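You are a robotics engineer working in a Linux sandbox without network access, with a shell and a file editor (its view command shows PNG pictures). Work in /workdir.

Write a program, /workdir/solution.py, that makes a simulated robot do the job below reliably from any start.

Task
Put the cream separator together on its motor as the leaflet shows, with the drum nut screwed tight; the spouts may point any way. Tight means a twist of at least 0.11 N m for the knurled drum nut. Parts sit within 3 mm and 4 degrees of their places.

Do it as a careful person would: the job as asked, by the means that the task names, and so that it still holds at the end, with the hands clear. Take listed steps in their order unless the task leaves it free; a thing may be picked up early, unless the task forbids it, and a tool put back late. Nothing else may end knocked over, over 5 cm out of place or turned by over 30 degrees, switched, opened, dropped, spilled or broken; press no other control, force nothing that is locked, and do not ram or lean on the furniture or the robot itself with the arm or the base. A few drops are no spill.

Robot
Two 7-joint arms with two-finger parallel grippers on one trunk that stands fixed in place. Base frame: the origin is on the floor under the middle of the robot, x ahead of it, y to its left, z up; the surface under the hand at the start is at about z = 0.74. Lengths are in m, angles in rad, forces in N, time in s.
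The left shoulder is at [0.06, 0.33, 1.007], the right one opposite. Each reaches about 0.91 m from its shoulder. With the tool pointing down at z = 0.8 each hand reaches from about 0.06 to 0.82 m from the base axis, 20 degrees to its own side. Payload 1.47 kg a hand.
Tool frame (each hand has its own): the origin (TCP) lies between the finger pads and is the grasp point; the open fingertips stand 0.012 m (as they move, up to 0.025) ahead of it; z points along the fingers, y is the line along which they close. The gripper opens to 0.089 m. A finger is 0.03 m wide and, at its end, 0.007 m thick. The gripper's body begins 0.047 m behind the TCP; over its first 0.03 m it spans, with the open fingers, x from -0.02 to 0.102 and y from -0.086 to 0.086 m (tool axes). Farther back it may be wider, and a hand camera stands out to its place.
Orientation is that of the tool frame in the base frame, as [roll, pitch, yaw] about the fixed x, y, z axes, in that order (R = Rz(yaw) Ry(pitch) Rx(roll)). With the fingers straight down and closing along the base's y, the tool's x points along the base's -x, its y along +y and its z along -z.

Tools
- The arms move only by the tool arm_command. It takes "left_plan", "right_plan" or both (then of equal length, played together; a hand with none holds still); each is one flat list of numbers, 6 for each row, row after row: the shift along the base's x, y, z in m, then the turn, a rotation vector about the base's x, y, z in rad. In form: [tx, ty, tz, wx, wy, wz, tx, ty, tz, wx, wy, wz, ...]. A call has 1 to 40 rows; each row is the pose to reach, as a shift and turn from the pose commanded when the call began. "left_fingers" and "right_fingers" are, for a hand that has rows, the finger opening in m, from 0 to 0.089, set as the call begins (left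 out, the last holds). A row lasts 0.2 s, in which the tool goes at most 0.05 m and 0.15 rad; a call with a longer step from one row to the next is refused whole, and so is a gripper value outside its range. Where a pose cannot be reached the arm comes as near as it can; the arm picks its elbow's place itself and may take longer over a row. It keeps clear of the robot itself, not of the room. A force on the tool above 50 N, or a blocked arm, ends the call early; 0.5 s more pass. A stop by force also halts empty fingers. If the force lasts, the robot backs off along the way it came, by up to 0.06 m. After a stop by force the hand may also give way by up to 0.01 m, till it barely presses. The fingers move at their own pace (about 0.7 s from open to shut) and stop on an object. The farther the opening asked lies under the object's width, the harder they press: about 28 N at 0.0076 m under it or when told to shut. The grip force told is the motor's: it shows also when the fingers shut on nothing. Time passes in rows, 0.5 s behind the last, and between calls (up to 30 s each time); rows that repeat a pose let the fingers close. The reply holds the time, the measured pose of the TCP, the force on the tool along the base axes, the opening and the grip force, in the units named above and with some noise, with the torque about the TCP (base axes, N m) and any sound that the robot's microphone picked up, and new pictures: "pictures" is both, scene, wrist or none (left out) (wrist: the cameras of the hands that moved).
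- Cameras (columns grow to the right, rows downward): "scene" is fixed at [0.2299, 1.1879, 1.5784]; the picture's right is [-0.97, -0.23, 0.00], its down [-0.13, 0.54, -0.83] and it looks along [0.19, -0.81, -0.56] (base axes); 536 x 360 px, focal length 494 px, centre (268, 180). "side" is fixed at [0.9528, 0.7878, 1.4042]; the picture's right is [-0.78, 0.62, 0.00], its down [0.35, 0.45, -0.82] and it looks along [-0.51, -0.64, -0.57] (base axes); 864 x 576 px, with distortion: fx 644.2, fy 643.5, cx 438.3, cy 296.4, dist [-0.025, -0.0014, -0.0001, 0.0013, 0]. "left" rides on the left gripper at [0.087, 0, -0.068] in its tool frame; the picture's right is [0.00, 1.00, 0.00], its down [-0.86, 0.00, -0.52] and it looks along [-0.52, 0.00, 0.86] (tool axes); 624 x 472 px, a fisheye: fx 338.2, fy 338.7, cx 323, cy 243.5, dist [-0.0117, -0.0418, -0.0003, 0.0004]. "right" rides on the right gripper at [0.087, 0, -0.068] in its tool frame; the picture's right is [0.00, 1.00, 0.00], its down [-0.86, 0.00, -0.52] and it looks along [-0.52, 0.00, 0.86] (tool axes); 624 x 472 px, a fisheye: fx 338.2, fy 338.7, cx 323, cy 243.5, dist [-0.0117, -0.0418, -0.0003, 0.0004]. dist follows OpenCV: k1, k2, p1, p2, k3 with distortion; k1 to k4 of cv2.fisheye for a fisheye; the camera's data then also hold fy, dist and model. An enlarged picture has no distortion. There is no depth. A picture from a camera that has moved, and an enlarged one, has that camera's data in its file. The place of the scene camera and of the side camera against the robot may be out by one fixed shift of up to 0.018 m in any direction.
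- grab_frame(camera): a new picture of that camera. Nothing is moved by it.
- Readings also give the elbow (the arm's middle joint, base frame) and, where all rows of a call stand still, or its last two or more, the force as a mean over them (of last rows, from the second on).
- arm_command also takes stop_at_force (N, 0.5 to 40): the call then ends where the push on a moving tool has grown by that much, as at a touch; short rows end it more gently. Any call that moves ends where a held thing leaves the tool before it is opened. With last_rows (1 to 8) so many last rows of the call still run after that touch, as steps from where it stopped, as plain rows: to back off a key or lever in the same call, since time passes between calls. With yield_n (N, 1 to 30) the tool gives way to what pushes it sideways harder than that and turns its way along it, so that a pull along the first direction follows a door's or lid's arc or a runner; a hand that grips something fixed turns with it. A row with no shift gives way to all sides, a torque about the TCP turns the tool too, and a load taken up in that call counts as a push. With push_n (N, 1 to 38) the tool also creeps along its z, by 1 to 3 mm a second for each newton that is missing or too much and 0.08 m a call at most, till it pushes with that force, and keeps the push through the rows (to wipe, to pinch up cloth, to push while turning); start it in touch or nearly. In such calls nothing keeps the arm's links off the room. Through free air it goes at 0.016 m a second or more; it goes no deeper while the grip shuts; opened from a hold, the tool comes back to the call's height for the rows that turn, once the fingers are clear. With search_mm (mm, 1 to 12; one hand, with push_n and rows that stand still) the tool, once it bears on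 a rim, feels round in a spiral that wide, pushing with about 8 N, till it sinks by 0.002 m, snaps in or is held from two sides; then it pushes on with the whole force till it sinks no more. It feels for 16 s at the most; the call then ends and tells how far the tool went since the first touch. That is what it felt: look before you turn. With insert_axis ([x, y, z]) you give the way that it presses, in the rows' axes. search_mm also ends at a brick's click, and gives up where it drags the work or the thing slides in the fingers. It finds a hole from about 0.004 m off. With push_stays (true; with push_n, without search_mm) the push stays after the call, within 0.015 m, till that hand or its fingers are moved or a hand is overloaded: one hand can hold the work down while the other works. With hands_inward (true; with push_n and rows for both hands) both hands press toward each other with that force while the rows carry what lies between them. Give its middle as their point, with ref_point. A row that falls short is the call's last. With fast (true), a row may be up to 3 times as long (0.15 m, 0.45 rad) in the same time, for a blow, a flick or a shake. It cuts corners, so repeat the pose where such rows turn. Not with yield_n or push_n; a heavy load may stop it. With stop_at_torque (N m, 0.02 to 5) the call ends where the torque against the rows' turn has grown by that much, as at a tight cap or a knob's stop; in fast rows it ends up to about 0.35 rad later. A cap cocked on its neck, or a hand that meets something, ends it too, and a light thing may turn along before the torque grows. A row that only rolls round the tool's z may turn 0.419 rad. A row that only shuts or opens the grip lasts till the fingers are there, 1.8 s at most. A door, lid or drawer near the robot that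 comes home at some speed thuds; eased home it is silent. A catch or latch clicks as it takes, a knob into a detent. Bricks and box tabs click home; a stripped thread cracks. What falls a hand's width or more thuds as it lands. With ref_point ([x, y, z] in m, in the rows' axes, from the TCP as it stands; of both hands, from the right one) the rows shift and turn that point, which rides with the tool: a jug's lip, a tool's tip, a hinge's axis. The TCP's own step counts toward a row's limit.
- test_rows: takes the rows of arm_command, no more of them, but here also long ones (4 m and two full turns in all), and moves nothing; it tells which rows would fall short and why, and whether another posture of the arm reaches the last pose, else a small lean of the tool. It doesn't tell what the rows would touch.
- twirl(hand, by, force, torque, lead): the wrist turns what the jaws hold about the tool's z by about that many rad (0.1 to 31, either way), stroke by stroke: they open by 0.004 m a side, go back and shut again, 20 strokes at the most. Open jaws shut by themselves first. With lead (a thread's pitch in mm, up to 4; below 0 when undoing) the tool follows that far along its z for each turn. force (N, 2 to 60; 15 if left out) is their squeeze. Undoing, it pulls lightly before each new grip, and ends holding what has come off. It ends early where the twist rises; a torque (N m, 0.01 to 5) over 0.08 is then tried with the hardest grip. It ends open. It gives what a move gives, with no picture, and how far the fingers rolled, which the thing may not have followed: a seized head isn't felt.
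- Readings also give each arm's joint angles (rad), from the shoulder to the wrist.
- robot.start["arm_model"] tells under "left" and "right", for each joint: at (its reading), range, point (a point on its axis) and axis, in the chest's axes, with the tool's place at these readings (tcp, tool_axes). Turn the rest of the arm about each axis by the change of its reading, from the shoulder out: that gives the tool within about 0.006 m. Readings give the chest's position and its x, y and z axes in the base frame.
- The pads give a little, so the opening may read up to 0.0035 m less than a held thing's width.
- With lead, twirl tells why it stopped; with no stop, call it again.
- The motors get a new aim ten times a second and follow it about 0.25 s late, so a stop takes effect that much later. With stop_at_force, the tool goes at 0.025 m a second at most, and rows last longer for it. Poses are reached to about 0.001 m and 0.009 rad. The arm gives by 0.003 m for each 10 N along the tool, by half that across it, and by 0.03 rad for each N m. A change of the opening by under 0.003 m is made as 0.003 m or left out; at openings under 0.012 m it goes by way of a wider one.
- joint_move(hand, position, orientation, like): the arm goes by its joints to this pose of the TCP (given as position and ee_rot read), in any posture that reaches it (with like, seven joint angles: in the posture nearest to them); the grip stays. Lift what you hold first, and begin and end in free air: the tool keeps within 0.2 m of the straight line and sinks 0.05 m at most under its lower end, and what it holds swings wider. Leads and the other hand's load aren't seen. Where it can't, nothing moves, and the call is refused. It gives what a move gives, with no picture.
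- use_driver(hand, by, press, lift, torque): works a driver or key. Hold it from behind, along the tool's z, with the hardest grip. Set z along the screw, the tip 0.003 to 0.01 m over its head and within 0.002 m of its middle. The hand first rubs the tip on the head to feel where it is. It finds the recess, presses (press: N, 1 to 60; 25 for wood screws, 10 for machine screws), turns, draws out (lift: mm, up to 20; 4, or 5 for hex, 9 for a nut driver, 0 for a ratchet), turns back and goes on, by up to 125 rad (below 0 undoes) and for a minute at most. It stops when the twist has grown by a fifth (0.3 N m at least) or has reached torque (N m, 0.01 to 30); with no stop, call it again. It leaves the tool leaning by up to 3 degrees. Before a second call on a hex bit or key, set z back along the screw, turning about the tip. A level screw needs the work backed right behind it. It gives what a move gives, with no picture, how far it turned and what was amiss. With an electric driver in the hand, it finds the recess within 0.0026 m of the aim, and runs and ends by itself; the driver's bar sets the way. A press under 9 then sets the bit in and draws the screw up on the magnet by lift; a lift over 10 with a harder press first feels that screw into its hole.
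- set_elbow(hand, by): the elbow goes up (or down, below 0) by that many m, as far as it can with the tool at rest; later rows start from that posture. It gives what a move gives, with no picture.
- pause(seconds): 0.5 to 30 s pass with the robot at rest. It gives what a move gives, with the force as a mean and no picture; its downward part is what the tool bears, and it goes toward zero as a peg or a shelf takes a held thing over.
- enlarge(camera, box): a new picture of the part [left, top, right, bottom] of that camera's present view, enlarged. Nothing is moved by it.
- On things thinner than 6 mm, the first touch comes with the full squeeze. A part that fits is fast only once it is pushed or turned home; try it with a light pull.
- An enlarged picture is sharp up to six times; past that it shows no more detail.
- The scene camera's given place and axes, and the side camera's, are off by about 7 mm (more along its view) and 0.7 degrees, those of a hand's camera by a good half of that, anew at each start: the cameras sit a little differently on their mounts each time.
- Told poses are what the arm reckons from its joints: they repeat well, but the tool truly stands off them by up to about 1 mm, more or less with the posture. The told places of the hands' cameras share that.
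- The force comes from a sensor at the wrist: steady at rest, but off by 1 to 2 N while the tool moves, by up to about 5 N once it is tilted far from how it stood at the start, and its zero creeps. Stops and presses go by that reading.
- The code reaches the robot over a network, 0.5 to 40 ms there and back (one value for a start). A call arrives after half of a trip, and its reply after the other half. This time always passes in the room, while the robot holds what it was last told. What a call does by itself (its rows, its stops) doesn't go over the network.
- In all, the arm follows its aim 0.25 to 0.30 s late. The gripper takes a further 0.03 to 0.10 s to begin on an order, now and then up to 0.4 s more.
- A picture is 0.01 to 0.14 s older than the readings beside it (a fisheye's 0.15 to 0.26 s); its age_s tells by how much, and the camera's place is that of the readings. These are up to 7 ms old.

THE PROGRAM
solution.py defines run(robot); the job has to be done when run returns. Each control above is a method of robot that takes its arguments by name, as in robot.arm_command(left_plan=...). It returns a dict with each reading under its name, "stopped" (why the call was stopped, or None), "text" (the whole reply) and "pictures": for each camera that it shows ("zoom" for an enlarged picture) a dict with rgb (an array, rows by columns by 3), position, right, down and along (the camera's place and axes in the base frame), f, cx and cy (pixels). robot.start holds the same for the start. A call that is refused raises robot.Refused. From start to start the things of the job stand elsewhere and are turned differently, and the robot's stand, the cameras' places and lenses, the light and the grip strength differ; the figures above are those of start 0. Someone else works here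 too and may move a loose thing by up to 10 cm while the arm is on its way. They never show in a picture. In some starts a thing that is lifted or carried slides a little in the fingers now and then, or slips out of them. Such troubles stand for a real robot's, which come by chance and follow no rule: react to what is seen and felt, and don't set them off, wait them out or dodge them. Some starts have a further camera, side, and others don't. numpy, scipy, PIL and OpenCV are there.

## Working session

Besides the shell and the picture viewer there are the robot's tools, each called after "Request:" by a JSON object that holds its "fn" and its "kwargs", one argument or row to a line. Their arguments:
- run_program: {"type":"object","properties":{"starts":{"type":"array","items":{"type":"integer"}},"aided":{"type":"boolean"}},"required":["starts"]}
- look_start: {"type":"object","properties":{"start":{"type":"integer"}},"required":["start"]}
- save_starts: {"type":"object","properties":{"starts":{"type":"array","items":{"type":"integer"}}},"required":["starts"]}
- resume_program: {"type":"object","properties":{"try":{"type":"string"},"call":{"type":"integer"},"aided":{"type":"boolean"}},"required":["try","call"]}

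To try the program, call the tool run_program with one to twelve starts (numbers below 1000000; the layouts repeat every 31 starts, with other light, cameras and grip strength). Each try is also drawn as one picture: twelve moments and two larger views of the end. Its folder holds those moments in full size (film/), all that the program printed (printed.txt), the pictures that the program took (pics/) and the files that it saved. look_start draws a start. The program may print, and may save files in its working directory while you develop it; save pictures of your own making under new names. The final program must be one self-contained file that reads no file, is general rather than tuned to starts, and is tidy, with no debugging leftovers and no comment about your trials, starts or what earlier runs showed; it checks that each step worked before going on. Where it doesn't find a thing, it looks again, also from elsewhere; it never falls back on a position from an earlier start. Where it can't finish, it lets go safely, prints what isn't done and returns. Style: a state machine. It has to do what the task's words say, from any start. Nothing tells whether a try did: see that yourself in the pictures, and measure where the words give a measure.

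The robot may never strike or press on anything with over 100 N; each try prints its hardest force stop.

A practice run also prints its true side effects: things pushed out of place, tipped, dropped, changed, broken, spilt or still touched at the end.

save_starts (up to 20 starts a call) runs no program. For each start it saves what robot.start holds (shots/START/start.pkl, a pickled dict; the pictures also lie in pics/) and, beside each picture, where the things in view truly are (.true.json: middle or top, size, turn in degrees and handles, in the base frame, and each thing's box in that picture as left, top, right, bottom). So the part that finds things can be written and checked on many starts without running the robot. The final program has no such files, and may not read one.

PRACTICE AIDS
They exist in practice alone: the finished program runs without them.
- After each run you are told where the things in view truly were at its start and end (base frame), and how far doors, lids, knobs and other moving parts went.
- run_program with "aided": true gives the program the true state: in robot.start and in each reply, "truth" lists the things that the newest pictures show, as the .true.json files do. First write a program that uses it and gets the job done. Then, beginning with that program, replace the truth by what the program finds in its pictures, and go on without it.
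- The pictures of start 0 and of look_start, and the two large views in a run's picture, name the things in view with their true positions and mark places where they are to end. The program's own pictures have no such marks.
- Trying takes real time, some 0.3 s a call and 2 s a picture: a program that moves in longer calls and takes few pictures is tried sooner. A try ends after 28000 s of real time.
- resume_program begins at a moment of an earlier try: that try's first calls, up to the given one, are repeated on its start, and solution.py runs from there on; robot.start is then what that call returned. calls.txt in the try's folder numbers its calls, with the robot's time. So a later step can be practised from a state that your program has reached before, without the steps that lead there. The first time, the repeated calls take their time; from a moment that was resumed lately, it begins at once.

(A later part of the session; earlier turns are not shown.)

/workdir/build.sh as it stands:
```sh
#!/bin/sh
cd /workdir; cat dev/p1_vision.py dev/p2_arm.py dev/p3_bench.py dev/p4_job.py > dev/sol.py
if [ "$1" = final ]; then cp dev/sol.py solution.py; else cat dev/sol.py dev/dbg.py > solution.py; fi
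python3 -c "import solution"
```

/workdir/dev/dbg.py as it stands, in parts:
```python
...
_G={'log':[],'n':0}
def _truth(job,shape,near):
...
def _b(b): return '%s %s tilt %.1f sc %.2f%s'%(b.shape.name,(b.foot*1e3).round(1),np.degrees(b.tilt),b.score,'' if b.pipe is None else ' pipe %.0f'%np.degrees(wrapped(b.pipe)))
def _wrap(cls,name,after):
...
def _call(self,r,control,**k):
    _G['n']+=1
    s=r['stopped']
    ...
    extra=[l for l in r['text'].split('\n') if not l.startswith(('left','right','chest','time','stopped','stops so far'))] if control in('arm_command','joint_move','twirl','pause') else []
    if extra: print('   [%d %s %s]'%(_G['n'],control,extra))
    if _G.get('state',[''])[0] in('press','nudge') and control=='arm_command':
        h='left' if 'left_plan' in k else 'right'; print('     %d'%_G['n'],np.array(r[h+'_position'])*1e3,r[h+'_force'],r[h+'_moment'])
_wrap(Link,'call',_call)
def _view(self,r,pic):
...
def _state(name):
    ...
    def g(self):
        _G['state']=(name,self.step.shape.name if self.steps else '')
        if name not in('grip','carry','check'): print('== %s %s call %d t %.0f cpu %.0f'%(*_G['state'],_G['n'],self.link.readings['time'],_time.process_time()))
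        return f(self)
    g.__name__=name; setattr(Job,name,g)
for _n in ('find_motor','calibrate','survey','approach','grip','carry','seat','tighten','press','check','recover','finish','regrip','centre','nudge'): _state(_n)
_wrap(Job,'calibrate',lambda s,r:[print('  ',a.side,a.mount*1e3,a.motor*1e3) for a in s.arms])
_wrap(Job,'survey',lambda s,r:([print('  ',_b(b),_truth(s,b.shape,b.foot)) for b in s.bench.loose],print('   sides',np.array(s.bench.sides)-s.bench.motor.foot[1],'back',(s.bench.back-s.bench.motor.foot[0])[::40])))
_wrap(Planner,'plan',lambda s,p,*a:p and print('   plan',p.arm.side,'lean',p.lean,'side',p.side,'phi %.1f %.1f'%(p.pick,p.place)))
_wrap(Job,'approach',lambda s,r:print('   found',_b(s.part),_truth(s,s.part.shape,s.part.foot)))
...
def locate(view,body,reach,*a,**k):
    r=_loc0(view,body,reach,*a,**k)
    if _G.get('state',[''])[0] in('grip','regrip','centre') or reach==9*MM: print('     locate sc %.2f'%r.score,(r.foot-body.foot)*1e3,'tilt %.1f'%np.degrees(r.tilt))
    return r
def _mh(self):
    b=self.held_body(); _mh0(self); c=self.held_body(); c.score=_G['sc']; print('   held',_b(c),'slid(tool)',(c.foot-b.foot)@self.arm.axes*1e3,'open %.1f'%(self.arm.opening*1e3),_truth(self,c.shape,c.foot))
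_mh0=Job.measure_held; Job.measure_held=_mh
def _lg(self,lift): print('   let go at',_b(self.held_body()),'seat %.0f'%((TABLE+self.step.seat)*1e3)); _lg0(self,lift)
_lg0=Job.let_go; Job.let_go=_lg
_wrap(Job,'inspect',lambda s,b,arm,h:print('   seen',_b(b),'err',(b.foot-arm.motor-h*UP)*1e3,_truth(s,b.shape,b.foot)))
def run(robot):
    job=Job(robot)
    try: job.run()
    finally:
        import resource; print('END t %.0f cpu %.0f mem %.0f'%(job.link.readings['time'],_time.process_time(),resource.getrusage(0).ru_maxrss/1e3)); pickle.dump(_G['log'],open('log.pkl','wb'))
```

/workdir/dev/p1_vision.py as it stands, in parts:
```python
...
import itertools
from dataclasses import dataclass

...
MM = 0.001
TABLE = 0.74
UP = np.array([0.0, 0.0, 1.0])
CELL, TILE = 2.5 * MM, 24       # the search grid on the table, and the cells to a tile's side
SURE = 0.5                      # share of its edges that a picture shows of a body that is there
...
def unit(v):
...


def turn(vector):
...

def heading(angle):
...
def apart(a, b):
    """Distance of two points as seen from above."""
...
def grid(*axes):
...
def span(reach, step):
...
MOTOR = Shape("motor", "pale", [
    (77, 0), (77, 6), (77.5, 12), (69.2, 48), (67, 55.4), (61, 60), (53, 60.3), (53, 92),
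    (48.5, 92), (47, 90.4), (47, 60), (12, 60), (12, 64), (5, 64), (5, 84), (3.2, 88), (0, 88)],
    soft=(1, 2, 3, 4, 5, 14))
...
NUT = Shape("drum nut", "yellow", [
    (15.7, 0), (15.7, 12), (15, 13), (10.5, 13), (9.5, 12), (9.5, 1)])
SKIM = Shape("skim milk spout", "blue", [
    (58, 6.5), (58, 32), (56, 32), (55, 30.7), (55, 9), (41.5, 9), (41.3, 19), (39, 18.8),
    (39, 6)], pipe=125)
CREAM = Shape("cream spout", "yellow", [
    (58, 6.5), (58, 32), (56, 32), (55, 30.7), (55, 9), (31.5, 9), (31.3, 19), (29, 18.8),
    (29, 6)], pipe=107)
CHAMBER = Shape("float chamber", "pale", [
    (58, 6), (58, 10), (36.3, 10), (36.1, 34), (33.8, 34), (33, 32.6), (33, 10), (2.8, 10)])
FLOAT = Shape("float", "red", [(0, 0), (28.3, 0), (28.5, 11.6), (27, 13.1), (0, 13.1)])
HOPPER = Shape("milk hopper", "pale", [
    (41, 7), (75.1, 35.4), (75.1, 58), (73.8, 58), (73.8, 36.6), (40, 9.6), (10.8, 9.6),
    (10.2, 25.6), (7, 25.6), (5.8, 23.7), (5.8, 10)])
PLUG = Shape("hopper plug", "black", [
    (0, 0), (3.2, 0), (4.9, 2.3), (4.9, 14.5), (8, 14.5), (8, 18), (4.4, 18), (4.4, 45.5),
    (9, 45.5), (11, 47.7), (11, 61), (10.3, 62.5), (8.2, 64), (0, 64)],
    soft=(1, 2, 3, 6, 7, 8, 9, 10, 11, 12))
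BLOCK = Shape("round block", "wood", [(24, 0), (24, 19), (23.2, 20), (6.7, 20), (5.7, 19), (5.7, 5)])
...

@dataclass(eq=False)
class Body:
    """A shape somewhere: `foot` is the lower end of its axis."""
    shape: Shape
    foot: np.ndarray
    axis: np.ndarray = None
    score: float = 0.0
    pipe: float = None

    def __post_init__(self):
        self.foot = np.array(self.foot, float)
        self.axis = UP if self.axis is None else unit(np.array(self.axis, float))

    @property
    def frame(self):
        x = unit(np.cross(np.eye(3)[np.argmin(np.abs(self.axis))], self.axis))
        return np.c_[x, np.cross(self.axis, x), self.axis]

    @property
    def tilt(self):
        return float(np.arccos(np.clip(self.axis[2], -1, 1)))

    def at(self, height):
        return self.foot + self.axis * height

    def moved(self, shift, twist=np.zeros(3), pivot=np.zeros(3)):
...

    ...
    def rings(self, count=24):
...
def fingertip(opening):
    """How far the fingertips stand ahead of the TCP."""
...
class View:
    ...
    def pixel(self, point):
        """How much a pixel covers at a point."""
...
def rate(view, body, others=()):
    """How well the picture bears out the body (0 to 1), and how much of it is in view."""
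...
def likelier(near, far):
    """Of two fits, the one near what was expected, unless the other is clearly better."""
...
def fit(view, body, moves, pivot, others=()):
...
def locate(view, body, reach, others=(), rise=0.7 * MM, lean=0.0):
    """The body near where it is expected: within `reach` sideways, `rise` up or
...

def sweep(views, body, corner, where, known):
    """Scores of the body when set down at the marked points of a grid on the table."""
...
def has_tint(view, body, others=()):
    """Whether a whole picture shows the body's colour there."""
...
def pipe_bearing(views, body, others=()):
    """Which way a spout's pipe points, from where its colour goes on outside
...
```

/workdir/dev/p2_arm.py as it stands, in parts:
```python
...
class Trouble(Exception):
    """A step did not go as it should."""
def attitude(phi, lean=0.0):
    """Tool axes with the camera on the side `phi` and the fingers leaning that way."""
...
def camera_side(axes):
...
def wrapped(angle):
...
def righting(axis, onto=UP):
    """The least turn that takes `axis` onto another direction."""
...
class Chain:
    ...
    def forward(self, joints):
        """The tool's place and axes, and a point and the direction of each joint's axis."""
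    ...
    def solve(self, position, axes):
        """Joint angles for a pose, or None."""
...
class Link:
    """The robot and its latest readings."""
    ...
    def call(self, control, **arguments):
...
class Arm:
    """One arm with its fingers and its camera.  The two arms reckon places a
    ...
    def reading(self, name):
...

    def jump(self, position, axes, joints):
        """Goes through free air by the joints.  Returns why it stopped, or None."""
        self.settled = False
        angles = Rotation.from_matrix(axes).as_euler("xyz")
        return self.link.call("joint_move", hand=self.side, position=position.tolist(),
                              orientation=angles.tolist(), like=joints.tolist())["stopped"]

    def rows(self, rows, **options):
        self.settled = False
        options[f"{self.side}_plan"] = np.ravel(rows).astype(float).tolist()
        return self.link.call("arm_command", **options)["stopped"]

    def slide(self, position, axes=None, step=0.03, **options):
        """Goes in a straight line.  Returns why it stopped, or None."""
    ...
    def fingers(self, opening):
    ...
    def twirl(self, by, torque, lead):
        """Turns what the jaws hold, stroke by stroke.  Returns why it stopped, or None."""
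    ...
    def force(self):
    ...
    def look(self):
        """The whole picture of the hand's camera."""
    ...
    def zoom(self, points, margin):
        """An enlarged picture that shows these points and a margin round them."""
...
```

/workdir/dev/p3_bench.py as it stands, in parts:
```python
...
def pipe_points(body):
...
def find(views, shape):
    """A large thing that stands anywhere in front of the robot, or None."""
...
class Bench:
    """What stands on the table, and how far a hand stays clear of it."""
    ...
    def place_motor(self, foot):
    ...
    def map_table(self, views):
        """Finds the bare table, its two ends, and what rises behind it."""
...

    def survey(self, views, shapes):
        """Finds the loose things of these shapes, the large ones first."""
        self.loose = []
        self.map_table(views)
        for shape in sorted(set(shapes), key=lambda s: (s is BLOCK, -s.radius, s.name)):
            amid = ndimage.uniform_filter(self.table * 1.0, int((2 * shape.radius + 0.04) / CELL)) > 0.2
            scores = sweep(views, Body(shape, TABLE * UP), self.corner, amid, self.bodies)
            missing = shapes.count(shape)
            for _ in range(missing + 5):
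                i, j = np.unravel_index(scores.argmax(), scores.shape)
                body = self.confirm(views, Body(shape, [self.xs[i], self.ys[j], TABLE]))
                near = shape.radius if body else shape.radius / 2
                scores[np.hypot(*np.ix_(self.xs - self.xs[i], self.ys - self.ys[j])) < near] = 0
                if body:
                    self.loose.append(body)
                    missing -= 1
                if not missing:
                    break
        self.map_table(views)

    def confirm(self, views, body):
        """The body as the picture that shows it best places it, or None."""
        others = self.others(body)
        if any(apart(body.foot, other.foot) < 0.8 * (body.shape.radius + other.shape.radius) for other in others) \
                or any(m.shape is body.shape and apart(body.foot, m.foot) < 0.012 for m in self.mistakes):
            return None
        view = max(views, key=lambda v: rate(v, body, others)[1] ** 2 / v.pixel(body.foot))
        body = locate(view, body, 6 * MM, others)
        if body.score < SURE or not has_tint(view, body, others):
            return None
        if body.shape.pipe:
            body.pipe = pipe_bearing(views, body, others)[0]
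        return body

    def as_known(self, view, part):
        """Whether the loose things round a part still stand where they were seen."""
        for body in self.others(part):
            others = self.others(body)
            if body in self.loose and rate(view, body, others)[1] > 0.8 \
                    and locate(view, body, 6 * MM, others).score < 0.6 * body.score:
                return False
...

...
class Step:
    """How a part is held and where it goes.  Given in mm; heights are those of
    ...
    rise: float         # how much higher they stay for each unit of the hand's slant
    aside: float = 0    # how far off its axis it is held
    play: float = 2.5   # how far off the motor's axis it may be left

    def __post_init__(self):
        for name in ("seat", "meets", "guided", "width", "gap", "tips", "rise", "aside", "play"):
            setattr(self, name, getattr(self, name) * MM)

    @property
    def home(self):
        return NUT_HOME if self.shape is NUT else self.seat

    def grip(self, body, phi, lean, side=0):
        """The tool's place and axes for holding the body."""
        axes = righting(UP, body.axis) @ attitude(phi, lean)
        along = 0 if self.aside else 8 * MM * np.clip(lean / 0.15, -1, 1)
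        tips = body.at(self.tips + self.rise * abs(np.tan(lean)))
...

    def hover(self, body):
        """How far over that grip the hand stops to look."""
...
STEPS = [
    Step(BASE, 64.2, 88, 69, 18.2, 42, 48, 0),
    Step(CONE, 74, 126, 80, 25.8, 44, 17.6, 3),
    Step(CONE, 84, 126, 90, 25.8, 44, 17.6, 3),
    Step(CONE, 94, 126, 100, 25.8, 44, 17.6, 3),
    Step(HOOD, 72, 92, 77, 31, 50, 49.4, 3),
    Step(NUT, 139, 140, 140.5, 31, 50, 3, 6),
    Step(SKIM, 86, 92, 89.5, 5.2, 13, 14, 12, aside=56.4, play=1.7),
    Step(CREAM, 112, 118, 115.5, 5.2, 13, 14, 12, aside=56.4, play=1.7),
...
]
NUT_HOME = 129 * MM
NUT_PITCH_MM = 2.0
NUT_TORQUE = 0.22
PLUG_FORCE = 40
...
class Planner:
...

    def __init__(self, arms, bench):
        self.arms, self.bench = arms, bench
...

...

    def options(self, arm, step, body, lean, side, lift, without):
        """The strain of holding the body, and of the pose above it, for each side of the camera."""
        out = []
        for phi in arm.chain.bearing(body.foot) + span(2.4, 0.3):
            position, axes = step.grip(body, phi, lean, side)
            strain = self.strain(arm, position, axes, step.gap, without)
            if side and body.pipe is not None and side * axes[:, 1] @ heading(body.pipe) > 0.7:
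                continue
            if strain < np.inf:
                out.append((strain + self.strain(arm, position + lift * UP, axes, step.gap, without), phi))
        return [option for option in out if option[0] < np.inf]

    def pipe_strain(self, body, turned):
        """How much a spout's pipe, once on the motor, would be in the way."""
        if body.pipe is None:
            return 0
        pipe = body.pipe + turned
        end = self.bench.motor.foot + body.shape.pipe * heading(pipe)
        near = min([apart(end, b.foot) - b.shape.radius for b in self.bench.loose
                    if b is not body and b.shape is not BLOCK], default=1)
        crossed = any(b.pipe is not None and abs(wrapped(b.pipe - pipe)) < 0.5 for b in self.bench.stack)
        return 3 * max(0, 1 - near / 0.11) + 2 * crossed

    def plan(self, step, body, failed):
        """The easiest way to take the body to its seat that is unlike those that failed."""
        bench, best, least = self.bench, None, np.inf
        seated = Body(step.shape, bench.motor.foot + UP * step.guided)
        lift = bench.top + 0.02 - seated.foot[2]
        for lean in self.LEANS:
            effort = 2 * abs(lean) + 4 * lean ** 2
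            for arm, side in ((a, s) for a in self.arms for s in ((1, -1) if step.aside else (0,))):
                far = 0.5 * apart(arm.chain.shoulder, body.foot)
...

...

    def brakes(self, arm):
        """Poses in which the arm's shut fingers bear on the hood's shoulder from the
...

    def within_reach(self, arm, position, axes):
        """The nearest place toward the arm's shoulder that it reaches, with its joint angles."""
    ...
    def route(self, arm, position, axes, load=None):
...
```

```bash
cd /workdir && export OMP_NUM_THREADS=1 && cp -r dev dev_014 && python3 - <<'E'
def sub(f,a,b):
    s=open(f).read(); assert s.count(a)==1,(f,a,s.count(a)); open(f,'w').write(s.replace(a,b))
def between(f,a,b,new):
    s=open(f).read(); i=s.index(a); j=s.index(b,i) if b else len(s); open(f,'w').write(s[:i]+new+s[j:])

# ---------------- p1
f='dev/p1_vision.py'
sub(f,'''    def at(self, height):
        return self.foot''','''    @property
    def lies(self):
        return self.tilt > 1

    @property
    def reach(self):
        """How far it may stand out from its foot, as seen from above."""
        return max(self.shape.radius, self.shape.pipe, self.shape.height * self.lies)

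    def at(self, height):
        return self.foot''')
sub(f,'''def sweep(views, body, corner, where, known):''','''def relocate(view, body, reach, others=()):
    """A body on the table, standing or lying, near where it is expected."""
    if not body.lies:
        return locate(view, body, reach, others, lean=0.02)
    tipping = 0.03 * unit(np.cross(UP, body.axis))
    moves = np.vstack([np.diag([reach, reach, 0.7 * MM, 0, 0, 0.25])[[0, 1, 2, 5]], [0, 0, 0, *tipping]])
    return fit(view, body, moves, body.at(body.shape.height / 2), others)


def lying_plugs():
    """The plug as it rests on its head and collar, pointing all ways round."""
    return [Body(PLUG, (TABLE + 6.6 * MM) * UP, heading(a) + 0.095 * UP) for a in np.arange(24) * np.pi / 12]


def sweep(views, body, corner, where, known):''')

# ---------------- p2
f='dev/p2_arm.py'
between(f,'    def jump(self, position, axes, joints):','    def rows(self','''    def jump(self, position, axes, joints):
        """Goes through free air by the joints, in stages where they turn far."""
        stages = np.linspace(self.joints, joints, int(np.abs(joints - self.joints).max() / 2) + 2)[1:-1]
        stops = [(*self.chain.forward(stage)[:2], stage) for stage in stages] + [(position, axes, joints)]
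        for position, axes, joints in stops:
            self.settled = False
            angles = Rotation.from_matrix(axes).as_euler("xyz")
            stopped = self.link.call("joint_move", hand=self.side, position=position.tolist(),
                                     orientation=angles.tolist(), like=joints.tolist())["stopped"]
            if stopped:
                raise Trouble(stopped)

''')

# ---------------- p3
f='dev/p3_bench.py'
between(f,'    def survey(self, views, shapes):','    def as_known','''    def survey(self, views, shapes):
        """Finds the loose things of these shapes, the large ones first."""
        self.loose = []
        self.map_table(views)
        for shape in sorted(set(shapes), key=lambda s: (s is BLOCK, -s.radius, s.name)):
            if not self.search(views, [Body(shape, TABLE * UP)], shapes.count(shape)) and shape is PLUG:
                self.search(views, lying_plugs(), 1)
        self.map_table(views)

    def search(self, views, poses, missing):
        """Looks over the table for so many bodies that rest in one of these ways."""
        radius = poses[0].shape.radius
        amid = ndimage.uniform_filter(self.table * 1.0, int((2 * radius + 0.04) / CELL)) > 0.2
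        scores = np.array([sweep(views, pose, self.corner, amid, self.bodies) for pose in poses])
        for _ in range(missing + 5):
            k, i, j = np.unravel_index(scores.argmax(), scores.shape)
            body = self.confirm(views, poses[k].moved(np.array([self.xs[i], self.ys[j], 0])))
            near = radius if body else radius / 2
            scores[:, np.hypot(*np.ix_(self.xs - self.xs[i], self.ys - self.ys[j])) < near] = 0
            if body:
                self.loose.append(body)
                missing -= 1
            if not missing:
                break
        return not missing

    def confirm(self, views, body):
        """The body as the picture that shows it best places it, or None."""
        others = self.others(body)
        if any(apart(body.foot, other.foot) < 0.8 * (body.shape.radius + other.shape.radius) for other in others) \\
                or any(m.shape is body.shape and m.lies == body.lies and apart(body.foot, m.foot) < 0.012
                       for m in self.mistakes):
            return None
        view = max(views, key=lambda v: rate(v, body, others)[1] ** 2 / v.pixel(body.foot))
        body = relocate(view, body, 6 * MM, others)
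        if body.score < SURE or not has_tint(view, body, others):
            return None
        if body.shape.pipe:
            body.pipe = pipe_bearing(views, body, others)[0]
        return body

    def free_spots(self, body, near):
        """Places of bare table where the body would have room, the best first:
        those that are far from other things and not far from `near`."""
        spots = self.motor.foot + grid(span(0.12, 0.04) - 0.03, span(0.44, 0.04), [0])
        reach = max(body.shape.radius, body.shape.pipe)
        bare = ndimage.uniform_filter(self.table * 1.0, int((2 * reach + 0.04) / CELL))
        bare = bare[tuple(np.round((spots[:, :2] - self.corner) / CELL).astype(int).T)] > 0.7
        room = np.min([np.hypot(*(spots - other.foot).T[:2]) - other.reach - reach - 0.03 * (other in self.stack)
                       for other in self.bodies if other is not body], 0)
        order = np.argsort(0.2 * np.hypot(*(spots - near).T[:2]) - np.minimum(room, 0.12))
        return [spots[k] for k in order if bare[k] and room[k] > 0.01]

''')
sub(f,"and locate(view, body, 6 * MM, others).score < 0.6 * body.score","and relocate(view, body, 6 * MM, others).score < 0.6 * body.score")
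between(f,"    aside: float = 0    # how far","    @property\n    def home",'''    aside: float = 0    # how far off its axis it is held
    along: float = 8    # how far toward the pads' lower corner a slanting hand holds it
    play: float = 2.2   # how far off the motor's axis it may be left

    def __post_init__(self):
        for field in fields(self)[1:]:
            setattr(self, field.name, getattr(self, field.name) * MM)

''')
sub('dev/p1_vision.py',"from dataclasses import dataclass","from dataclasses import dataclass, fields")
sub(f,"along = 0 if self.aside else 8 * MM * np.clip(lean / 0.15, -1, 1)","along = self.along * np.clip(lean / 0.15, -1, 1)")
between(f,"    Step(SKIM, 86","NUT_HOME = 129",'''    Step(SKIM, 86, 92, 89.5, 5.2, 13, 14, 12, aside=56.4, along=0, play=1.3),
    Step(CREAM, 112, 118, 115.5, 5.2, 13, 14, 12, aside=56.4, along=0, play=1.3),
    Step(CHAMBER, 138, 144, 141.5, 72.4, 89, 15, 5, play=1.1),
    Step(FLOAT, 148, 169, 171.5, 57, 75, 5.5, 2, play=1.1),
    Step(HOPPER, 166, 172, 169.5, 21.4, 40, 12.5, 7, play=1.3),
    Step(PLUG, 176.7, 191, 190, 22, 40, 49, 0, play=1.3),
]
RAISING = Step(PLUG, 176.7, 191, 190, 22, 40, 44, 0, along=-3)     # for a plug that lies on its side
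''')
between(f,"@dataclass\nclass Plan:","    def __init__(self, arms, bench):",'''@dataclass
class Plan:
    """Which arm takes a body, how it leans, and where its camera is at both
    ends.  With `shift`, the body is only put elsewhere on the table."""
    step: Step
    body: Body
    arm: Arm
    lean: float
    side: int
    pick: float
    place: float
    shift: bool = False


class Planner:
    """Chooses poses and routes that the arms reach and that touch nothing."""
    LEANS = (0, 0.15, -0.15, 0.3, -0.3, 0.42, -0.42, 0.52, -0.52, 0.62, -0.62, -0.75)
    RAISING_LEANS = (-0.75, -0.85, 0.9, 1.0, 1.1)

''')
between(f,"    def options(self, arm, step","    def pipe_strain",'''    def options(self, arm, step, body, lean, side, lift, without):
        """The strain of holding the body, and of the pose above it, for each side of the camera."""
        out = []
        phis = arm.chain.bearing(body.foot) + span(2.4, 0.3)
        if body.lies:
            phis = [np.arctan2(*body.axis[1::-1]) + np.pi * (lean < 0)]
        for phi in phis:
            position, axes = step.grip(body, phi, lean, side)
            if side and body.pipe is not None and side * axes[:, 1] @ heading(body.pipe) > 0.7:
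                continue
            strain = self.strain(arm, position, axes, step.gap, without)
            if strain < np.inf:
                out.append((strain + self.strain(arm, position + lift * UP, axes, step.gap, without), phi))
        return [option for option in out if option[0] < np.inf]

    def seatings(self, arm, step, body, lean, side):
        """The options for holding the body on its seat."""
        seated = Body(step.shape, self.bench.motor.foot + UP * step.guided)
        lift = self.bench.top + 0.02 - seated.foot[2]
        return self.options(arm, step, seated, lean, side, lift, self.bench.stack + [body])

    def restings(self, arm, step, body, lean, side):
        """The options for holding the body on a free spot of the table, and that spot."""
        for spot in self.bench.free_spots(body, arm.parking[0] + [0.15, 0, 0])[:12]:
            there = Body(step.shape, spot)
            options = self.options(arm, step, there, lean, side, step.hover(there), [body])
            if options:
                return options, spot
        return [], None

''')
between(f,"    def plan(self, step, body, failed):","    def brakes(self, arm):",'''    def plan(self, step, body, failed, shift=False):
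        """The easiest way to take the body to its seat, or to shift it, that is unlike those that failed."""
        best, least = None, np.inf
        for lean in self.RAISING_LEANS if body.lies else self.LEANS:
            effort = 2 * abs(lean) + 4 * lean ** 2
            for arm, side in itertools.product(self.arms, step.sides):
                far = 0.5 * apart(arm.chain.shoulder, body.foot)
                if effort + far >= least or far > 0.45:
                    continue
                picks = self.options(arm, step, body, lean, side, step.hover(body), [body])
                if not picks:
                    continue
                way = arm, step, body, lean, side
                places = self.restings(*way)[0] if shift else self.seatings(*way)
                for (first, pick), (second, place) in itertools.product(picks, places):
                    again = sum(p.arm is arm and p.side == side and abs(wrapped(p.pick - pick)) < 0.5 for p in failed)
                    cost = effort + far + first + second + 1.5 * again + 0.05 * abs(place - pick) \\
                        + (0 if shift else self.pipe_strain(body, place - pick))
                    if cost < least:
                        best, least = Plan(step, body, arm, lean, side, pick, place, shift), cost
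        return best

    def shifting(self, body, failed):
        """A plan that stands the body on a free spot of the table, or None."""
        step = RAISING if body.lies else next(step for step in STEPS if step.shape is body.shape)
        return self.plan(step, body, failed, shift=True)

    def making_room(self, step, body, failed):
        """A plan that shifts a part which is in the way of this one, or None."""
        def still_stuck_without(other):
            self.bench.loose.remove(other)
            plan = self.shifting(body, []) if body.lies else self.plan(step, body, [])
            self.bench.loose.append(other)
            return plan is None

        near = [other for other in self.bench.others(body) if other in self.bench.loose and other.shape is not BLOCK]
        near.sort(key=lambda other: (still_stuck_without(other), apart(other.foot, body.foot)))
        return next(filter(None, (self.shifting(other, failed) for other in near)), None)

    def upright(self, step, body):
        """A plan for a hand that comes straight down on a body on the stack."""
        plans = [(strain + apart(arm.chain.shoulder, body.foot), Plan(step, body, arm, 0, side, phi, phi))
                 for arm, side in itertools.product(self.arms, step.sides)
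                 for strain, phi in self.options(arm, step, body, 0, side, 0.05, self.bench.stack)]
        if not plans:
            raise Trouble("neither hand can come straight down on the motor")
        return min(plans, key=lambda plan: plan[0])[1]

''')
sub(f,'''    def grip(self, body, phi, lean, side=0):''','''    @property
    def sides(self):
        """The sides of its axis on which it may be held."""
        return (1, -1) if self.aside else (0,)

    def grip(self, body, phi, lean, side=0):''')
E
cat > dev/p4_job.py <<'E'


# ------------------------------------------------------------------ the job

class Job:
    """The state machine.  Each state is a method that returns the next one.

    find_motor > calibrate > survey, then for each part
        choose > approach > grip > carry > seat > (tighten | press) > check,
    and at last finish.  A part that is in the way, or that lies on its side,
    goes from grip to set_down instead.  A part that check finds out of place
    goes through regrip, centre or nudge.  Trouble anywhere leads to recover,
    and from there to set_down, revisit or survey, or in the end to give_up."""
    TRIES = 7
    # Places over the table (ahead of the motor, beside it, the hand's lean), round by round.
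    LOOKOUTS = [((-0.13, 0.27, 0.2), (-0.03, 0.27, 0.65)),
                ((-0.10, 0.36, 0.35), (0.0, 0.14, 0.5)),
                ((-0.16, 0.12, -0.1), (0.06, 0.30, 0.1))]
    # Poses about the motor (ahead, beside, height, side of the camera, lean).
    SIGHTS = [(0, 0, 0.14, 1.8, 0), (0, 0.04, 0.15, 0, 0), (0, 0, 0.14, -1.8, 0),
              (-0.02, -0.05, 0.26, -0.9, 0.25), (-0.02, 0, 0.25, 0.9, 0.25)]
    # Where a part is aimed at each try to seat it, beside the place that was seen.
    AIMS = np.array([(0, 0, 0), (0, 0, 0), (1.5, 0, 0), (-0.8, 1.3, 0), (-0.8, -1.3, 0)]) * MM

    def __init__(self, robot):
        self.link = Link(robot)
        self.arms = [Arm(self.link, side) for side in ("left", "right")]
        self.steps = list(STEPS)
        self.bench = self.planner = self.plan = None
        self.part = None            # the part in work, where it was last seen or let go
        self.held = None            # how it sits in the hand
        self.delivered = False      # whether it has been brought over the motor
        self.tight = False          # whether the nut has taken its torque
        self.offset = np.zeros(3)   # of the stack's top from the motor's axis
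        self.troubles, self.shifts, self.failed = 0, 0, []

    @property
    def step(self):
        return self.plan.step

    @property
    def arm(self):
        return self.plan.arm

    def run(self):
        state = self.find_motor
        while state:
            try:
                state = state()
            except Trouble as trouble:
                print(f"{state.__name__}: {trouble}")
                self.troubles += 1
                if state in (self.give_up, self.finish):
                    break
                state = self.recover if self.troubles <= self.TRIES + 2 else self.give_up
        if self.steps:
            print("Not done:", ", ".join(step.shape.name for step in self.steps))

    # ---- moves and looks that the states share

    def again(self, state, why):
        """Counts a step that has to be done once more."""
        if self.troubles >= self.TRIES:
            raise Trouble(why)
        self.troubles += 1
        print(why)
        return state

    def travel(self, arm, position, axes):
        for stop in self.planner.route(arm, position, axes, self.load(arm)):
            arm.jump(*stop)

    def visit(self, arm, position, axes):
        """Goes to a pose for looking, or as near as the arm reaches.  False where there is no way."""
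        stop = self.planner.within_reach(arm, position, axes)
        try:
            stops = self.planner.route(arm, *stop[:2]) if stop else []
        except Trouble:
            return False
        for stop in stops:
            arm.jump(*stop)
        return bool(stops)

    def load(self, arm):
        """The held part as discs in the tool frame."""
        if self.held is None or arm is not self.arm:
            return None
        body = self.held_body()
        discs = np.array([[*body.foot, 0, body.shape.radius], *([*p, 0.011, 0] for p in pipe_points(body))])
        discs[:, :3] = (discs[:, :3] - arm.position) @ arm.axes
        return discs

    def park(self, arm):
        if np.linalg.norm(arm.position - arm.parking[0]) > 0.01:
            self.travel(arm, *arm.parking)

    def hold(self, body):
        """Notes how the body sits in the hand."""
        arm = self.arm
        pipe = None if body.pipe is None else heading(body.pipe) @ arm.axes
        self.held = (body.foot - arm.position) @ arm.axes, body.axis @ arm.axes, pipe

    def held_body(self):
        foot, axis, pipe = self.held
        axes = self.arm.axes
        if pipe is not None:
            pipe = np.arctan2(*(axes @ pipe)[1::-1])
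        return Body(self.step.shape, self.arm.position + axes @ foot, axes @ axis, pipe=pipe)

    def holding(self):
        return self.held is not None and abs(self.arm.opening - self.step.width) < 3.5 * MM

    def measure_held(self):
        """Looks how the part sits in the fingers now.  False where the picture does not tell."""
        arm, body = self.arm, self.held_body()
        if not self.holding():
            raise Trouble(f"the {body.shape.name} has left the fingers")
        view = arm.zoom(body.rings(), 6 * MM)
        x, y, z = arm.axes.T
        zero, pivot = np.zeros(3), arm.position + z * (fingertip(arm.opening) - 4 * MM)
        fits = [fit(view, body, np.array([[*x * slide, *zero], [*z * slide, *zero], [*zero, *y * swing],
                                          [*y * MM, *zero], [*zero, *x * 0.03]]), pivot)
                for slide, swing in ((2 * MM, 0.03), (9 * MM, 0.25))]
        body = likelier(*fits)
        if body.score > SURE:
            self.hold(body)
        return body.score > SURE

    def upright_pose(self, foot, phi=None):
        """The tool's pose at which the held part stands upright with its foot there."""
        axes = righting(self.held_body().axis) @ self.arm.axes
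        if phi is not None:
            axes = turn((phi - camera_side(axes)) * UP) @ axes
        return foot - axes @ self.held[0], axes

    def close_on(self, body, position, axes):
        """Lowers the open fingers round the body, and shuts them if it is still there."""
        arm, name = self.arm, body.shape.name
        if arm.slide(position, axes, step=0.005, stop_at_force=4) and arm.position[2] > position[2] + 1.5 * MM:
            raise Trouble(f"the fingers met something on the way down to the {name}")
        seen = locate(arm.zoom(body.rings(), 6 * MM), body, 3 * MM, self.bench.others(body), lean=0.01)
        if seen.score < SURE:
            raise Trouble(f"the {name} is no longer between the fingers")
        arm.fingers(0)
        self.hold(body)
        if not self.holding():
            raise Trouble(f"the fingers missed the {name}")

    def let_go(self, lift):
        arm, step = self.arm, self.step
        self.part, self.held = self.held_body(), None
        arm.fingers(step.width + (7.3 * MM if step.aside else 13 * MM))
        arm.slide(arm.position + lift * UP)

    def on_axis(self, height):
        """The point of the stack's axis at this height, as the working arm reckons it."""
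        return self.arm.motor + self.offset + height * UP

    def come_over(self):
        """Takes a hand straight over the part on the stack, and the other out of the way."""
        bench, step, part = self.bench, self.step, self.part
        self.plan = plan = self.planner.upright(step, part)
        position, axes = step.grip(Body(step.shape, self.on_axis(0)), plan.place, 0, plan.side)
        position[2] = max(bench.top, part.at(step.shape.height)[2]) + 0.05
        bench.loose.append(part)
        try:
            self.park(self.planner.other(plan.arm))
            self.travel(plan.arm, position, axes)
        finally:
            bench.loose.remove(part)

    def take_from_stack(self):
        arm, plan = self.arm, self.plan
        position, axes = self.step.grip(self.part, plan.place, plan.lean, plan.side)
        arm.fingers(self.step.gap)
        arm.slide(np.r_[position[:2], arm.position[2]], axes)
        self.close_on(self.part, position, axes)

    def inspect(self, height):
        """The part as it is seen on the stack, at that height or else somewhat higher and askew."""
        step = self.step
        hiders = [body for body in self.bench.stack if body.at(body.shape.height)[2] > TABLE + step.seat + 8 * MM]
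        body = Body(step.shape, self.on_axis(height), pipe=self.part.pipe)
        view = self.arm.zoom(body.rings(), 6 * MM)
        fits = [locate(view, body.moved(higher * UP), reach, hiders, rise=higher + 2 * MM, lean=lean)
                for reach, higher, lean in ((2.5 * MM, 0, 0.03), (5 * MM, 5 * MM, 0.15))]
        return likelier(*fits)

    # ---- states: getting to know the table

    def find_motor(self):
        motor = find([arm.view(arm.lens) for arm in self.arms], MOTOR)
        for (arm, side), ahead in itertools.product(zip(self.arms, (1, -1)), (0.30, 0.42)):
            if motor is None:
                position, axes = arm.chain.shoulder + [ahead, -0.08 * side, 0.08], attitude(0, 0.4)
                arm.jump(position, axes, arm.chain.solve(position, axes))
                motor = find([arm.look()], MOTOR)
        if motor is None:
            print("The motor was not found.")
            return None
        self.bench = Bench(motor)
        self.planner = Planner(self.arms, self.bench)
        return self.calibrate

    def calibrate(self):
        """Each hand looks at the motor from several sides."""
        bench = self.bench
        for arm in self.arms:
            self.park(arm)
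        for arm in [arm for arm in self.arms if arm.motor is None]:
            views, bearing = [], arm.chain.bearing(bench.motor.foot)
            for *place, phi, lean in self.SIGHTS:
                if self.visit(arm, bench.motor.foot + turn(bearing * UP) @ place, attitude(bearing + phi, lean)):
                    views.append(arm.zoom(bench.motor.rings()[24 * 6:], 14 * MM))
            self.park(arm)
            result = calibrate(views, bench.motor)
            if result is None:
                raise Trouble(f"the {arm.side} camera does not make out the motor")
            arm.mount, arm.motor = result
        bench.place_motor(sum(arm.motor for arm in self.arms) / 2)
        return self.survey

    def survey(self):
        """Both hands look over the table, from more places while a part is missing."""
        bench, views = self.bench, []
        shapes = [step.shape for step in self.steps]
        for lookouts in self.LOOKOUTS:
            for arm, side in zip(self.arms, (1, -1)):
                for ahead, beside, lean in lookouts:
                    place = bench.motor.foot + [ahead, side * beside, 0.33]
                    place[0] = max(place[0], arm.chain.shoulder[0] + 0.32)
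                    if self.visit(arm, place, attitude(0, lean)):
                        views.append(arm.look())
                if lookouts is not self.LOOKOUTS[0]:
                    self.park(arm)
            bench.survey(views, shapes + [BLOCK])
            if sum(body.shape is not BLOCK for body in bench.loose) == len(shapes):
                break
        return self.choose

    # ---- states: one part after the other

    def choose(self):
        """Plans the leaflet's next step or, where that cannot be done yet, what prepares it."""
        bench, planner, step = self.bench, self.planner, self.steps[0]
        bodies = sorted((body for body in bench.loose if body.shape is step.shape),
                        key=lambda body: apart(body.foot, bench.motor.foot))
        if not bodies:
            raise Trouble(f"the {step.shape.name} was not found")
        plans = (planner.plan(step, body, self.failed) for body in bodies if not body.lies)
        plan = next(filter(None, plans), None) or planner.shifting(bodies[0], self.failed) \
            or planner.making_room(step, bodies[0], self.failed)
        if plan is None:
            raise Trouble(f"there is no way to take the {step.shape.name}")
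        self.plan = plan
        if plan.shift:
            return self.again(self.approach, f"the {plan.body.shape.name} has to be stood elsewhere first")
        return self.approach

    def approach(self):
        """Takes the hand over the part and makes sure of its place."""
        bench, plan, step, arm, body = self.bench, self.plan, self.step, self.arm, self.plan.body
        self.park(self.planner.other(arm))
        position, axes = step.grip(body, plan.pick, plan.lean, plan.side)
        arm.fingers(step.gap)
        self.travel(arm, position + step.hover(body) * UP, axes)
        if not bench.as_known(arm.look(), body):
            raise Trouble("something is no longer where it was seen")
        found = relocate(arm.zoom(body.rings(), 10 * MM), body, 9 * MM, bench.others(body))
        if found.score < SURE:
            bench.mistakes.append(body)
            raise Trouble(f"the {step.shape.name} is not under the hand")
        if found.lies:
            plan.pick = np.arctan2(*found.axis[1::-1]) + np.pi * (plan.lean < 0)
        elif found.tilt < 0.025:
            found = Body(found.shape, found.at(step.tips) - step.tips * UP, pipe=found.pipe)
        bench.loose.remove(body)
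        self.part = found
        return self.grip

    def grip(self):
        arm, step, plan, body = self.arm, self.step, self.plan, self.part
        self.failed.append(plan)
        position, axes = step.grip(body, plan.pick, plan.lean, plan.side)
        arm.slide(position + (step.hover(body) - 0.015) * UP, axes)
        self.close_on(body, position, axes)
        stopped = arm.slide(position + step.hover(body) * UP, step=0.02)
        if stopped:
            raise Trouble(stopped)
        return self.set_down if plan.shift else self.carry

    def carry(self):
        above = self.on_axis(self.bench.top + 0.02 + self.step.aside / 6 - TABLE)
        self.travel(self.arm, *self.upright_pose(above, self.plan.place))
        return self.seat

    def seat(self):
        """Lowers the part onto the stack by touch, and lets go once it is guided."""
        arm, step, name = self.arm, self.step, self.step.shape.name
        self.delivered, self.tight = True, False
        clear = self.bench.top + 0.010 - TABLE
        lowest = step.meets if step.shape is FLOAT else step.seat - 2 * MM
        for aim in self.AIMS:
            if not self.measure_held():
                raise Trouble(f"the {name} is not made out in the fingers")
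            arm.slide(*self.upright_pose(self.on_axis(clear) + aim))
            position, axes = self.upright_pose(self.on_axis(step.meets + 4 * MM) + aim)
            if not arm.slide(position, axes, step=0.004, stop_at_force=4):
                arm.slide(position - (step.meets + 4 * MM - lowest) * UP, axes, step=MM, stop_at_force=4)
            height = self.held_body().foot[2] - TABLE
            if height < step.guided or not self.holding():
                self.let_go(min(clear - step.guided, 0.03) + 0.015)
                return {NUT: self.tighten, PLUG: self.press}.get(step.shape, self.check)
            arm.slide(arm.position + (clear - height) * UP, step=0.01)
        raise Trouble(f"the {name} does not go onto its seat")

    def tighten(self):
        """One hand brakes the drum while the other screws the nut down."""
        self.plan = self.planner.upright(self.step, self.part)
        arm, brake = self.arm, self.planner.other(self.arm)
        self.park(arm)
        brakes = self.planner.brakes(brake)
        if not brakes:
            raise Trouble("there is no room to hold the drum")
        touch, axes, out = brakes[0]
        brake.fingers(0)
        self.travel(brake, touch + 0.06 * out, axes)
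        try:
            brake.slide(touch + 0.012 * out)
            idle = brake.force()
            brake.slide(touch - 0.008 * out, step=MM, stop_at_force=3)
            for _ in range(8):
                if (brake.force() - idle) @ out < BRAKE_FORCE:
                    brake.rows([*-1.5 * MM * out, 0, 0, 0])
            self.screw_down()
        finally:
            brake.slide(touch + 0.06 * out)
        return self.check

    def screw_down(self):
        arm, step = self.arm, self.step
        position, axes = step.grip(Body(NUT, self.on_axis(self.part.foot[2] - TABLE)), self.plan.place, 0)
        arm.fingers(step.gap)
        self.travel(arm, position + 0.05 * UP, axes)
        arm.slide(position, axes, step=0.005, stop_at_force=4)
        for _ in range(6):
            self.tight = "torque" in (arm.twirl(12, NUT_TORQUE, NUT_PITCH_MM) or "")
            if self.tight:
                break
            arm.slide(np.r_[position[:2], arm.position[2]], righting(-arm.axes[:, 2]) @ arm.axes)
        arm.slide(position + 0.045 * UP)

    def press(self):
        """Pushes the plug home with shut fingers, in short steps that draw its head over its foot."""
        self.come_over()
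        arm, step = self.arm, self.step
        plug = self.inspect(self.part.foot[2] - TABLE)
        if plug.score < SURE:
            raise Trouble("the plug does not stand in the hopper")
        head = plug.at(PLUG.height) + fingertip(0) * UP
        home = np.r_[plug.at(6 * MM)[:2], TABLE + step.seat + PLUG.height + fingertip(0)]
        arm.fingers(0)
        arm.slide(head + 8 * MM * UP)
        idle = arm.force()
        arm.slide(head - 4 * MM * UP, step=0.0015, stop_at_force=3)
        heights = [np.inf, np.inf]
        for _ in range(22):
            heights.append(arm.position[2])
            short = PLUG_FORCE - (arm.reading("force") - idle)[2]
            if short < 2 or heights[-3] < min(heights[-1] + 0.3 * MM, home[2] + 1.2 * MM):
                break
            arm.rows([*(home - arm.position)[:2], -min(short * 0.25, 2.5) * MM, 0, 0, 0])
        for _ in range(12):
            if (arm.reading("force") - idle)[2] > 4:
                arm.rows([*(home - arm.position)[:2], 3 * MM, 0, 0, 0])
        arm.slide(home + 0.03 * UP)
        arm.fingers(step.gap)
        return self.check

    def check(self):
        """Looks whether the part sits where it belongs, and goes on to the next."""
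        step, name = self.step, self.step.shape.name
        body = self.inspect(step.home)
        if body.score < SURE:
            raise Trouble(f"the {name} is not seen on the motor")
        self.part = body
        error = body.foot - self.arm.motor - step.home * UP
        if abs(error[2]) > 2 * MM or body.tilt > 0.05:
            return self.again({NUT: self.tighten, PLUG: self.press}.get(step.shape, self.regrip),
                              f"the {name} is not down on its seat")
        if step.shape is NUT and not self.tight:
            return self.again(self.tighten, "the nut is not tight yet")
        if np.hypot(*error[:2]) > min(step.play + 0.3 * MM * self.shifts, 2.6 * MM):
            self.shifts += 1
            state = self.nudge if step.shape is FLOAT else self.centre
            return state if self.shifts < 6 else self.again(state, f"the {name} stays off the axis")
        self.bench.stack.append(Body(step.shape, self.bench.motor.foot + step.home * UP, pipe=body.pipe))
        if step.shape in (SKIM, CREAM, CHAMBER, HOPPER):
            self.offset = 0.5 * np.r_[error[:2], 0]
        self.steps.pop(0)
        self.troubles, self.shifts, self.failed, self.delivered = 0, 0, [], False
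        return self.choose if self.steps else self.finish

    def finish(self):
        for arm in self.arms:
            self.park(arm)
        return None

    # ---- states: putting things right

    def regrip(self):
        """Takes a part that sits askew in the fingers again, to seat it anew."""
        self.take_from_stack()
        self.arm.slide(self.arm.position + 0.01 * UP, step=0.005)
        return self.seat

    def centre(self):
        """Shifts a part that is down on its seat to the middle of its play."""
        arm = self.arm
        self.take_from_stack()
        arm.slide(arm.position + np.r_[(arm.motor - self.part.foot)[:2], 0], step=MM)
        self.let_go(0.045)
        return self.check

    def nudge(self):
        """Drags the float, which no open finger reaches in its cup, under the shut fingertips."""
        error = np.r_[(self.part.foot - self.arm.motor)[:2], 0]
        self.come_over()
        arm = self.arm
        top = arm.motor + error + (self.step.seat + FLOAT.height + fingertip(0)) * UP
        arm.fingers(0)
        arm.slide(top + 0.015 * UP)
        arm.slide(top - 2 * MM * UP, step=MM, stop_at_force=2)
        arm.rows([0, 0, -0.7 * MM, 0, 0, 0])
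        arm.slide(arm.position - error, step=MM)
        arm.slide(arm.position + 0.04 * UP)
        arm.fingers(self.step.gap)
        return self.check

    def set_down(self):
        """Stands the held part on a free spot of the table."""
        arm, plan, step = self.arm, self.plan, self.step
        options, spot = self.planner.restings(arm, step, plan.body, plan.lean, plan.side)
        if not options:
            raise Trouble(f"there is no room to put the {step.shape.name} down")
        phi = min(options, key=lambda option: option[0] + 0.05 * abs(wrapped(option[1] - plan.pick)))[1]
        self.delivered = False
        self.travel(arm, *self.upright_pose(spot + 0.06 * UP, phi))
        self.measure_held()
        if not arm.slide(*self.upright_pose(spot + 0.012 * UP), step=0.005, stop_at_force=4):
            arm.slide(*self.upright_pose(spot - 2 * MM * UP), step=MM, stop_at_force=2)
        self.let_go(step.hover(self.held_body()))
        self.bench.loose.append(Body(step.shape, spot, pipe=self.part.pipe))
        return self.choose if self.troubles <= self.TRIES else self.finish

    def recover(self):
        """Frees the hand, and chooses where the job is taken up again."""
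        if self.holding():
            return self.set_down
        self.held = None
        if self.plan:
            arm = self.arm
            arm.fingers(self.step.gap)
            free = self.bench.top + 0.05 if self.delivered else TABLE + 0.125
            if arm.position[2] < free - 0.005:
                arm.slide(np.r_[arm.position[:2], free])
        if self.troubles > self.TRIES:
            return self.finish
        if self.bench is None:
            return self.find_motor
        if any(arm.motor is None for arm in self.arms):
            return self.calibrate
        near = self.plan and not self.plan.shift and apart(self.arm.position, self.arm.motor) < 0.1
        return self.revisit if self.delivered or near else self.survey

    def revisit(self):
        """Looks whether a part that was lost from the hand or from sight is on the stack."""
        self.delivered = False
        if self.step is not self.steps[0]:
            return self.survey
        self.part = Body(self.step.shape, self.on_axis(self.step.meets), pipe=self.part.pipe)
        self.come_over()
        self.delivered = self.inspect(self.step.home).score > SURE
        return self.check if self.delivered else self.survey

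    def give_up(self):
        """Lowers what is still held until it rests on something, and lets go."""
        if self.holding():
            self.arm.slide(self.arm.position + (TABLE - self.held_body().foot[2]) * UP, step=0.005, stop_at_force=3)
            self.let_go(0.08)
        return self.finish


def run(robot):
    Job(robot).run()
E
sed -i 's/^NUT_TORQUE = 0.22$/NUT_TORQUE = 0.22\nBRAKE_FORCE = 11/' dev/p3_bench.py
python3 - <<'E'
s=open('dev/dbg.py').read()
i=s.index("    if _G.get('state',[''])[0] in('press','nudge')"); j=s.index("_wrap(Link,'call'")
s=s[:i]+s[j:]
s=s.replace("    if extra: print(","    extra=[l for l in extra if l.strip() and 'fingers rolled' not in l and 'stops so far' not in l]\n    if extra: print(")
s=s.replace("_G['state']=(name,self.step.shape.name if self.steps else '')","_G['state']=(name,(self.steps[0] if name in('survey','choose','calibrate','find_motor') or not self.plan else self.step).shape.name if self.steps else '')")
s=s.replace("if name not in('grip','carry','check')","if name not in('grip','carry','check','choose','seat')")
s=s.replace("'regrip','centre','nudge')","'regrip','centre','nudge','choose','set_down','revisit','give_up')")
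s=s.replace("_wrap(Planner,'plan',lambda s,p,*a:p and print('   plan',p.arm.side,'lean',p.lean,'side',p.side,'phi %.1f %.1f'%(p.pick,p.place)))","_wrap(Job,'choose',lambda s,r:print('   plan',s.arm.side,'lean',s.plan.lean,'side',s.plan.side,'phi %.1f %.1f'%(s.plan.pick,s.plan.place)))")
s=s.replace("b=self.held_body(); _mh0(self); c=self.held_body(); c.score=_G['sc'];","b=self.held_body(); ok=_mh0(self); c=self.held_body(); c.score=_G['sc']*ok;").replace("_truth(self,c.shape,c.foot))\n_mh0","_truth(self,c.shape,c.foot)); return ok\n_mh0")
s=s.replace("lambda s,b,arm,h:print('   seen',_b(b),'err',(b.foot-arm.motor-h*UP)*1e3","lambda s,b,h:print('   seen',_b(b),'err',(b.foot-s.arm.motor-h*UP)*1e3")
s=s.replace("if _G.get('state',[''])[0] in('grip','regrip','centre') or reach==9*MM:","if (_G.get('state',[''])[0] in('grip','regrip','centre') or reach==9*MM) and r.score<0.65:")
s=s.replace("def run(robot):\n    job=Job(robot)\n    try: job.run()","""_LOG=[]
import builtins as _bi
def print(*a):
    # the full log goes to a file, only notable lines to the reply
    t=' '.join(map(str,a)); _LOG.append(t)
    if not t.startswith(('  ','==')) or 'stopped' in t and 'push on the tool' not in t and 'twist' not in t: _bi.print(t)
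def run(robot):
    job=Job(robot)
    try: job.run()""").replace("pickle.dump(_G['log'],open('log.pkl','wb'))","pickle.dump(_G['log'],open('log.pkl','wb')); open('full.txt','w').write('\\n'.join(_LOG)+'\\n')")
open('dev/dbg.py','w').write(s)
E
./build.sh; grep -h "stopped:" runs/014*/printed.txt | sed 's/\[[0-9]* //' | cut -c1-110 | sort | uniq -c | sort -rn | head -20
```

```text
      8    twirl stopped: the twist at the wrist rose to the torque asked for]
      1    joint_move stopped: stopped (right hand): the held thing left the tool; the commanded pose is now the measu
      1    arm_command stopped: stopped in row 5 (right hand): the held thing left the tool; the commanded pose is now
      1    arm_command stopped: stopped in row 5 (left hand): the held thing left the tool; the commanded pose is now 
      1    arm_command stopped: stopped in row 4 (right hand): it sank and bears again, or is held from two sides; the
```

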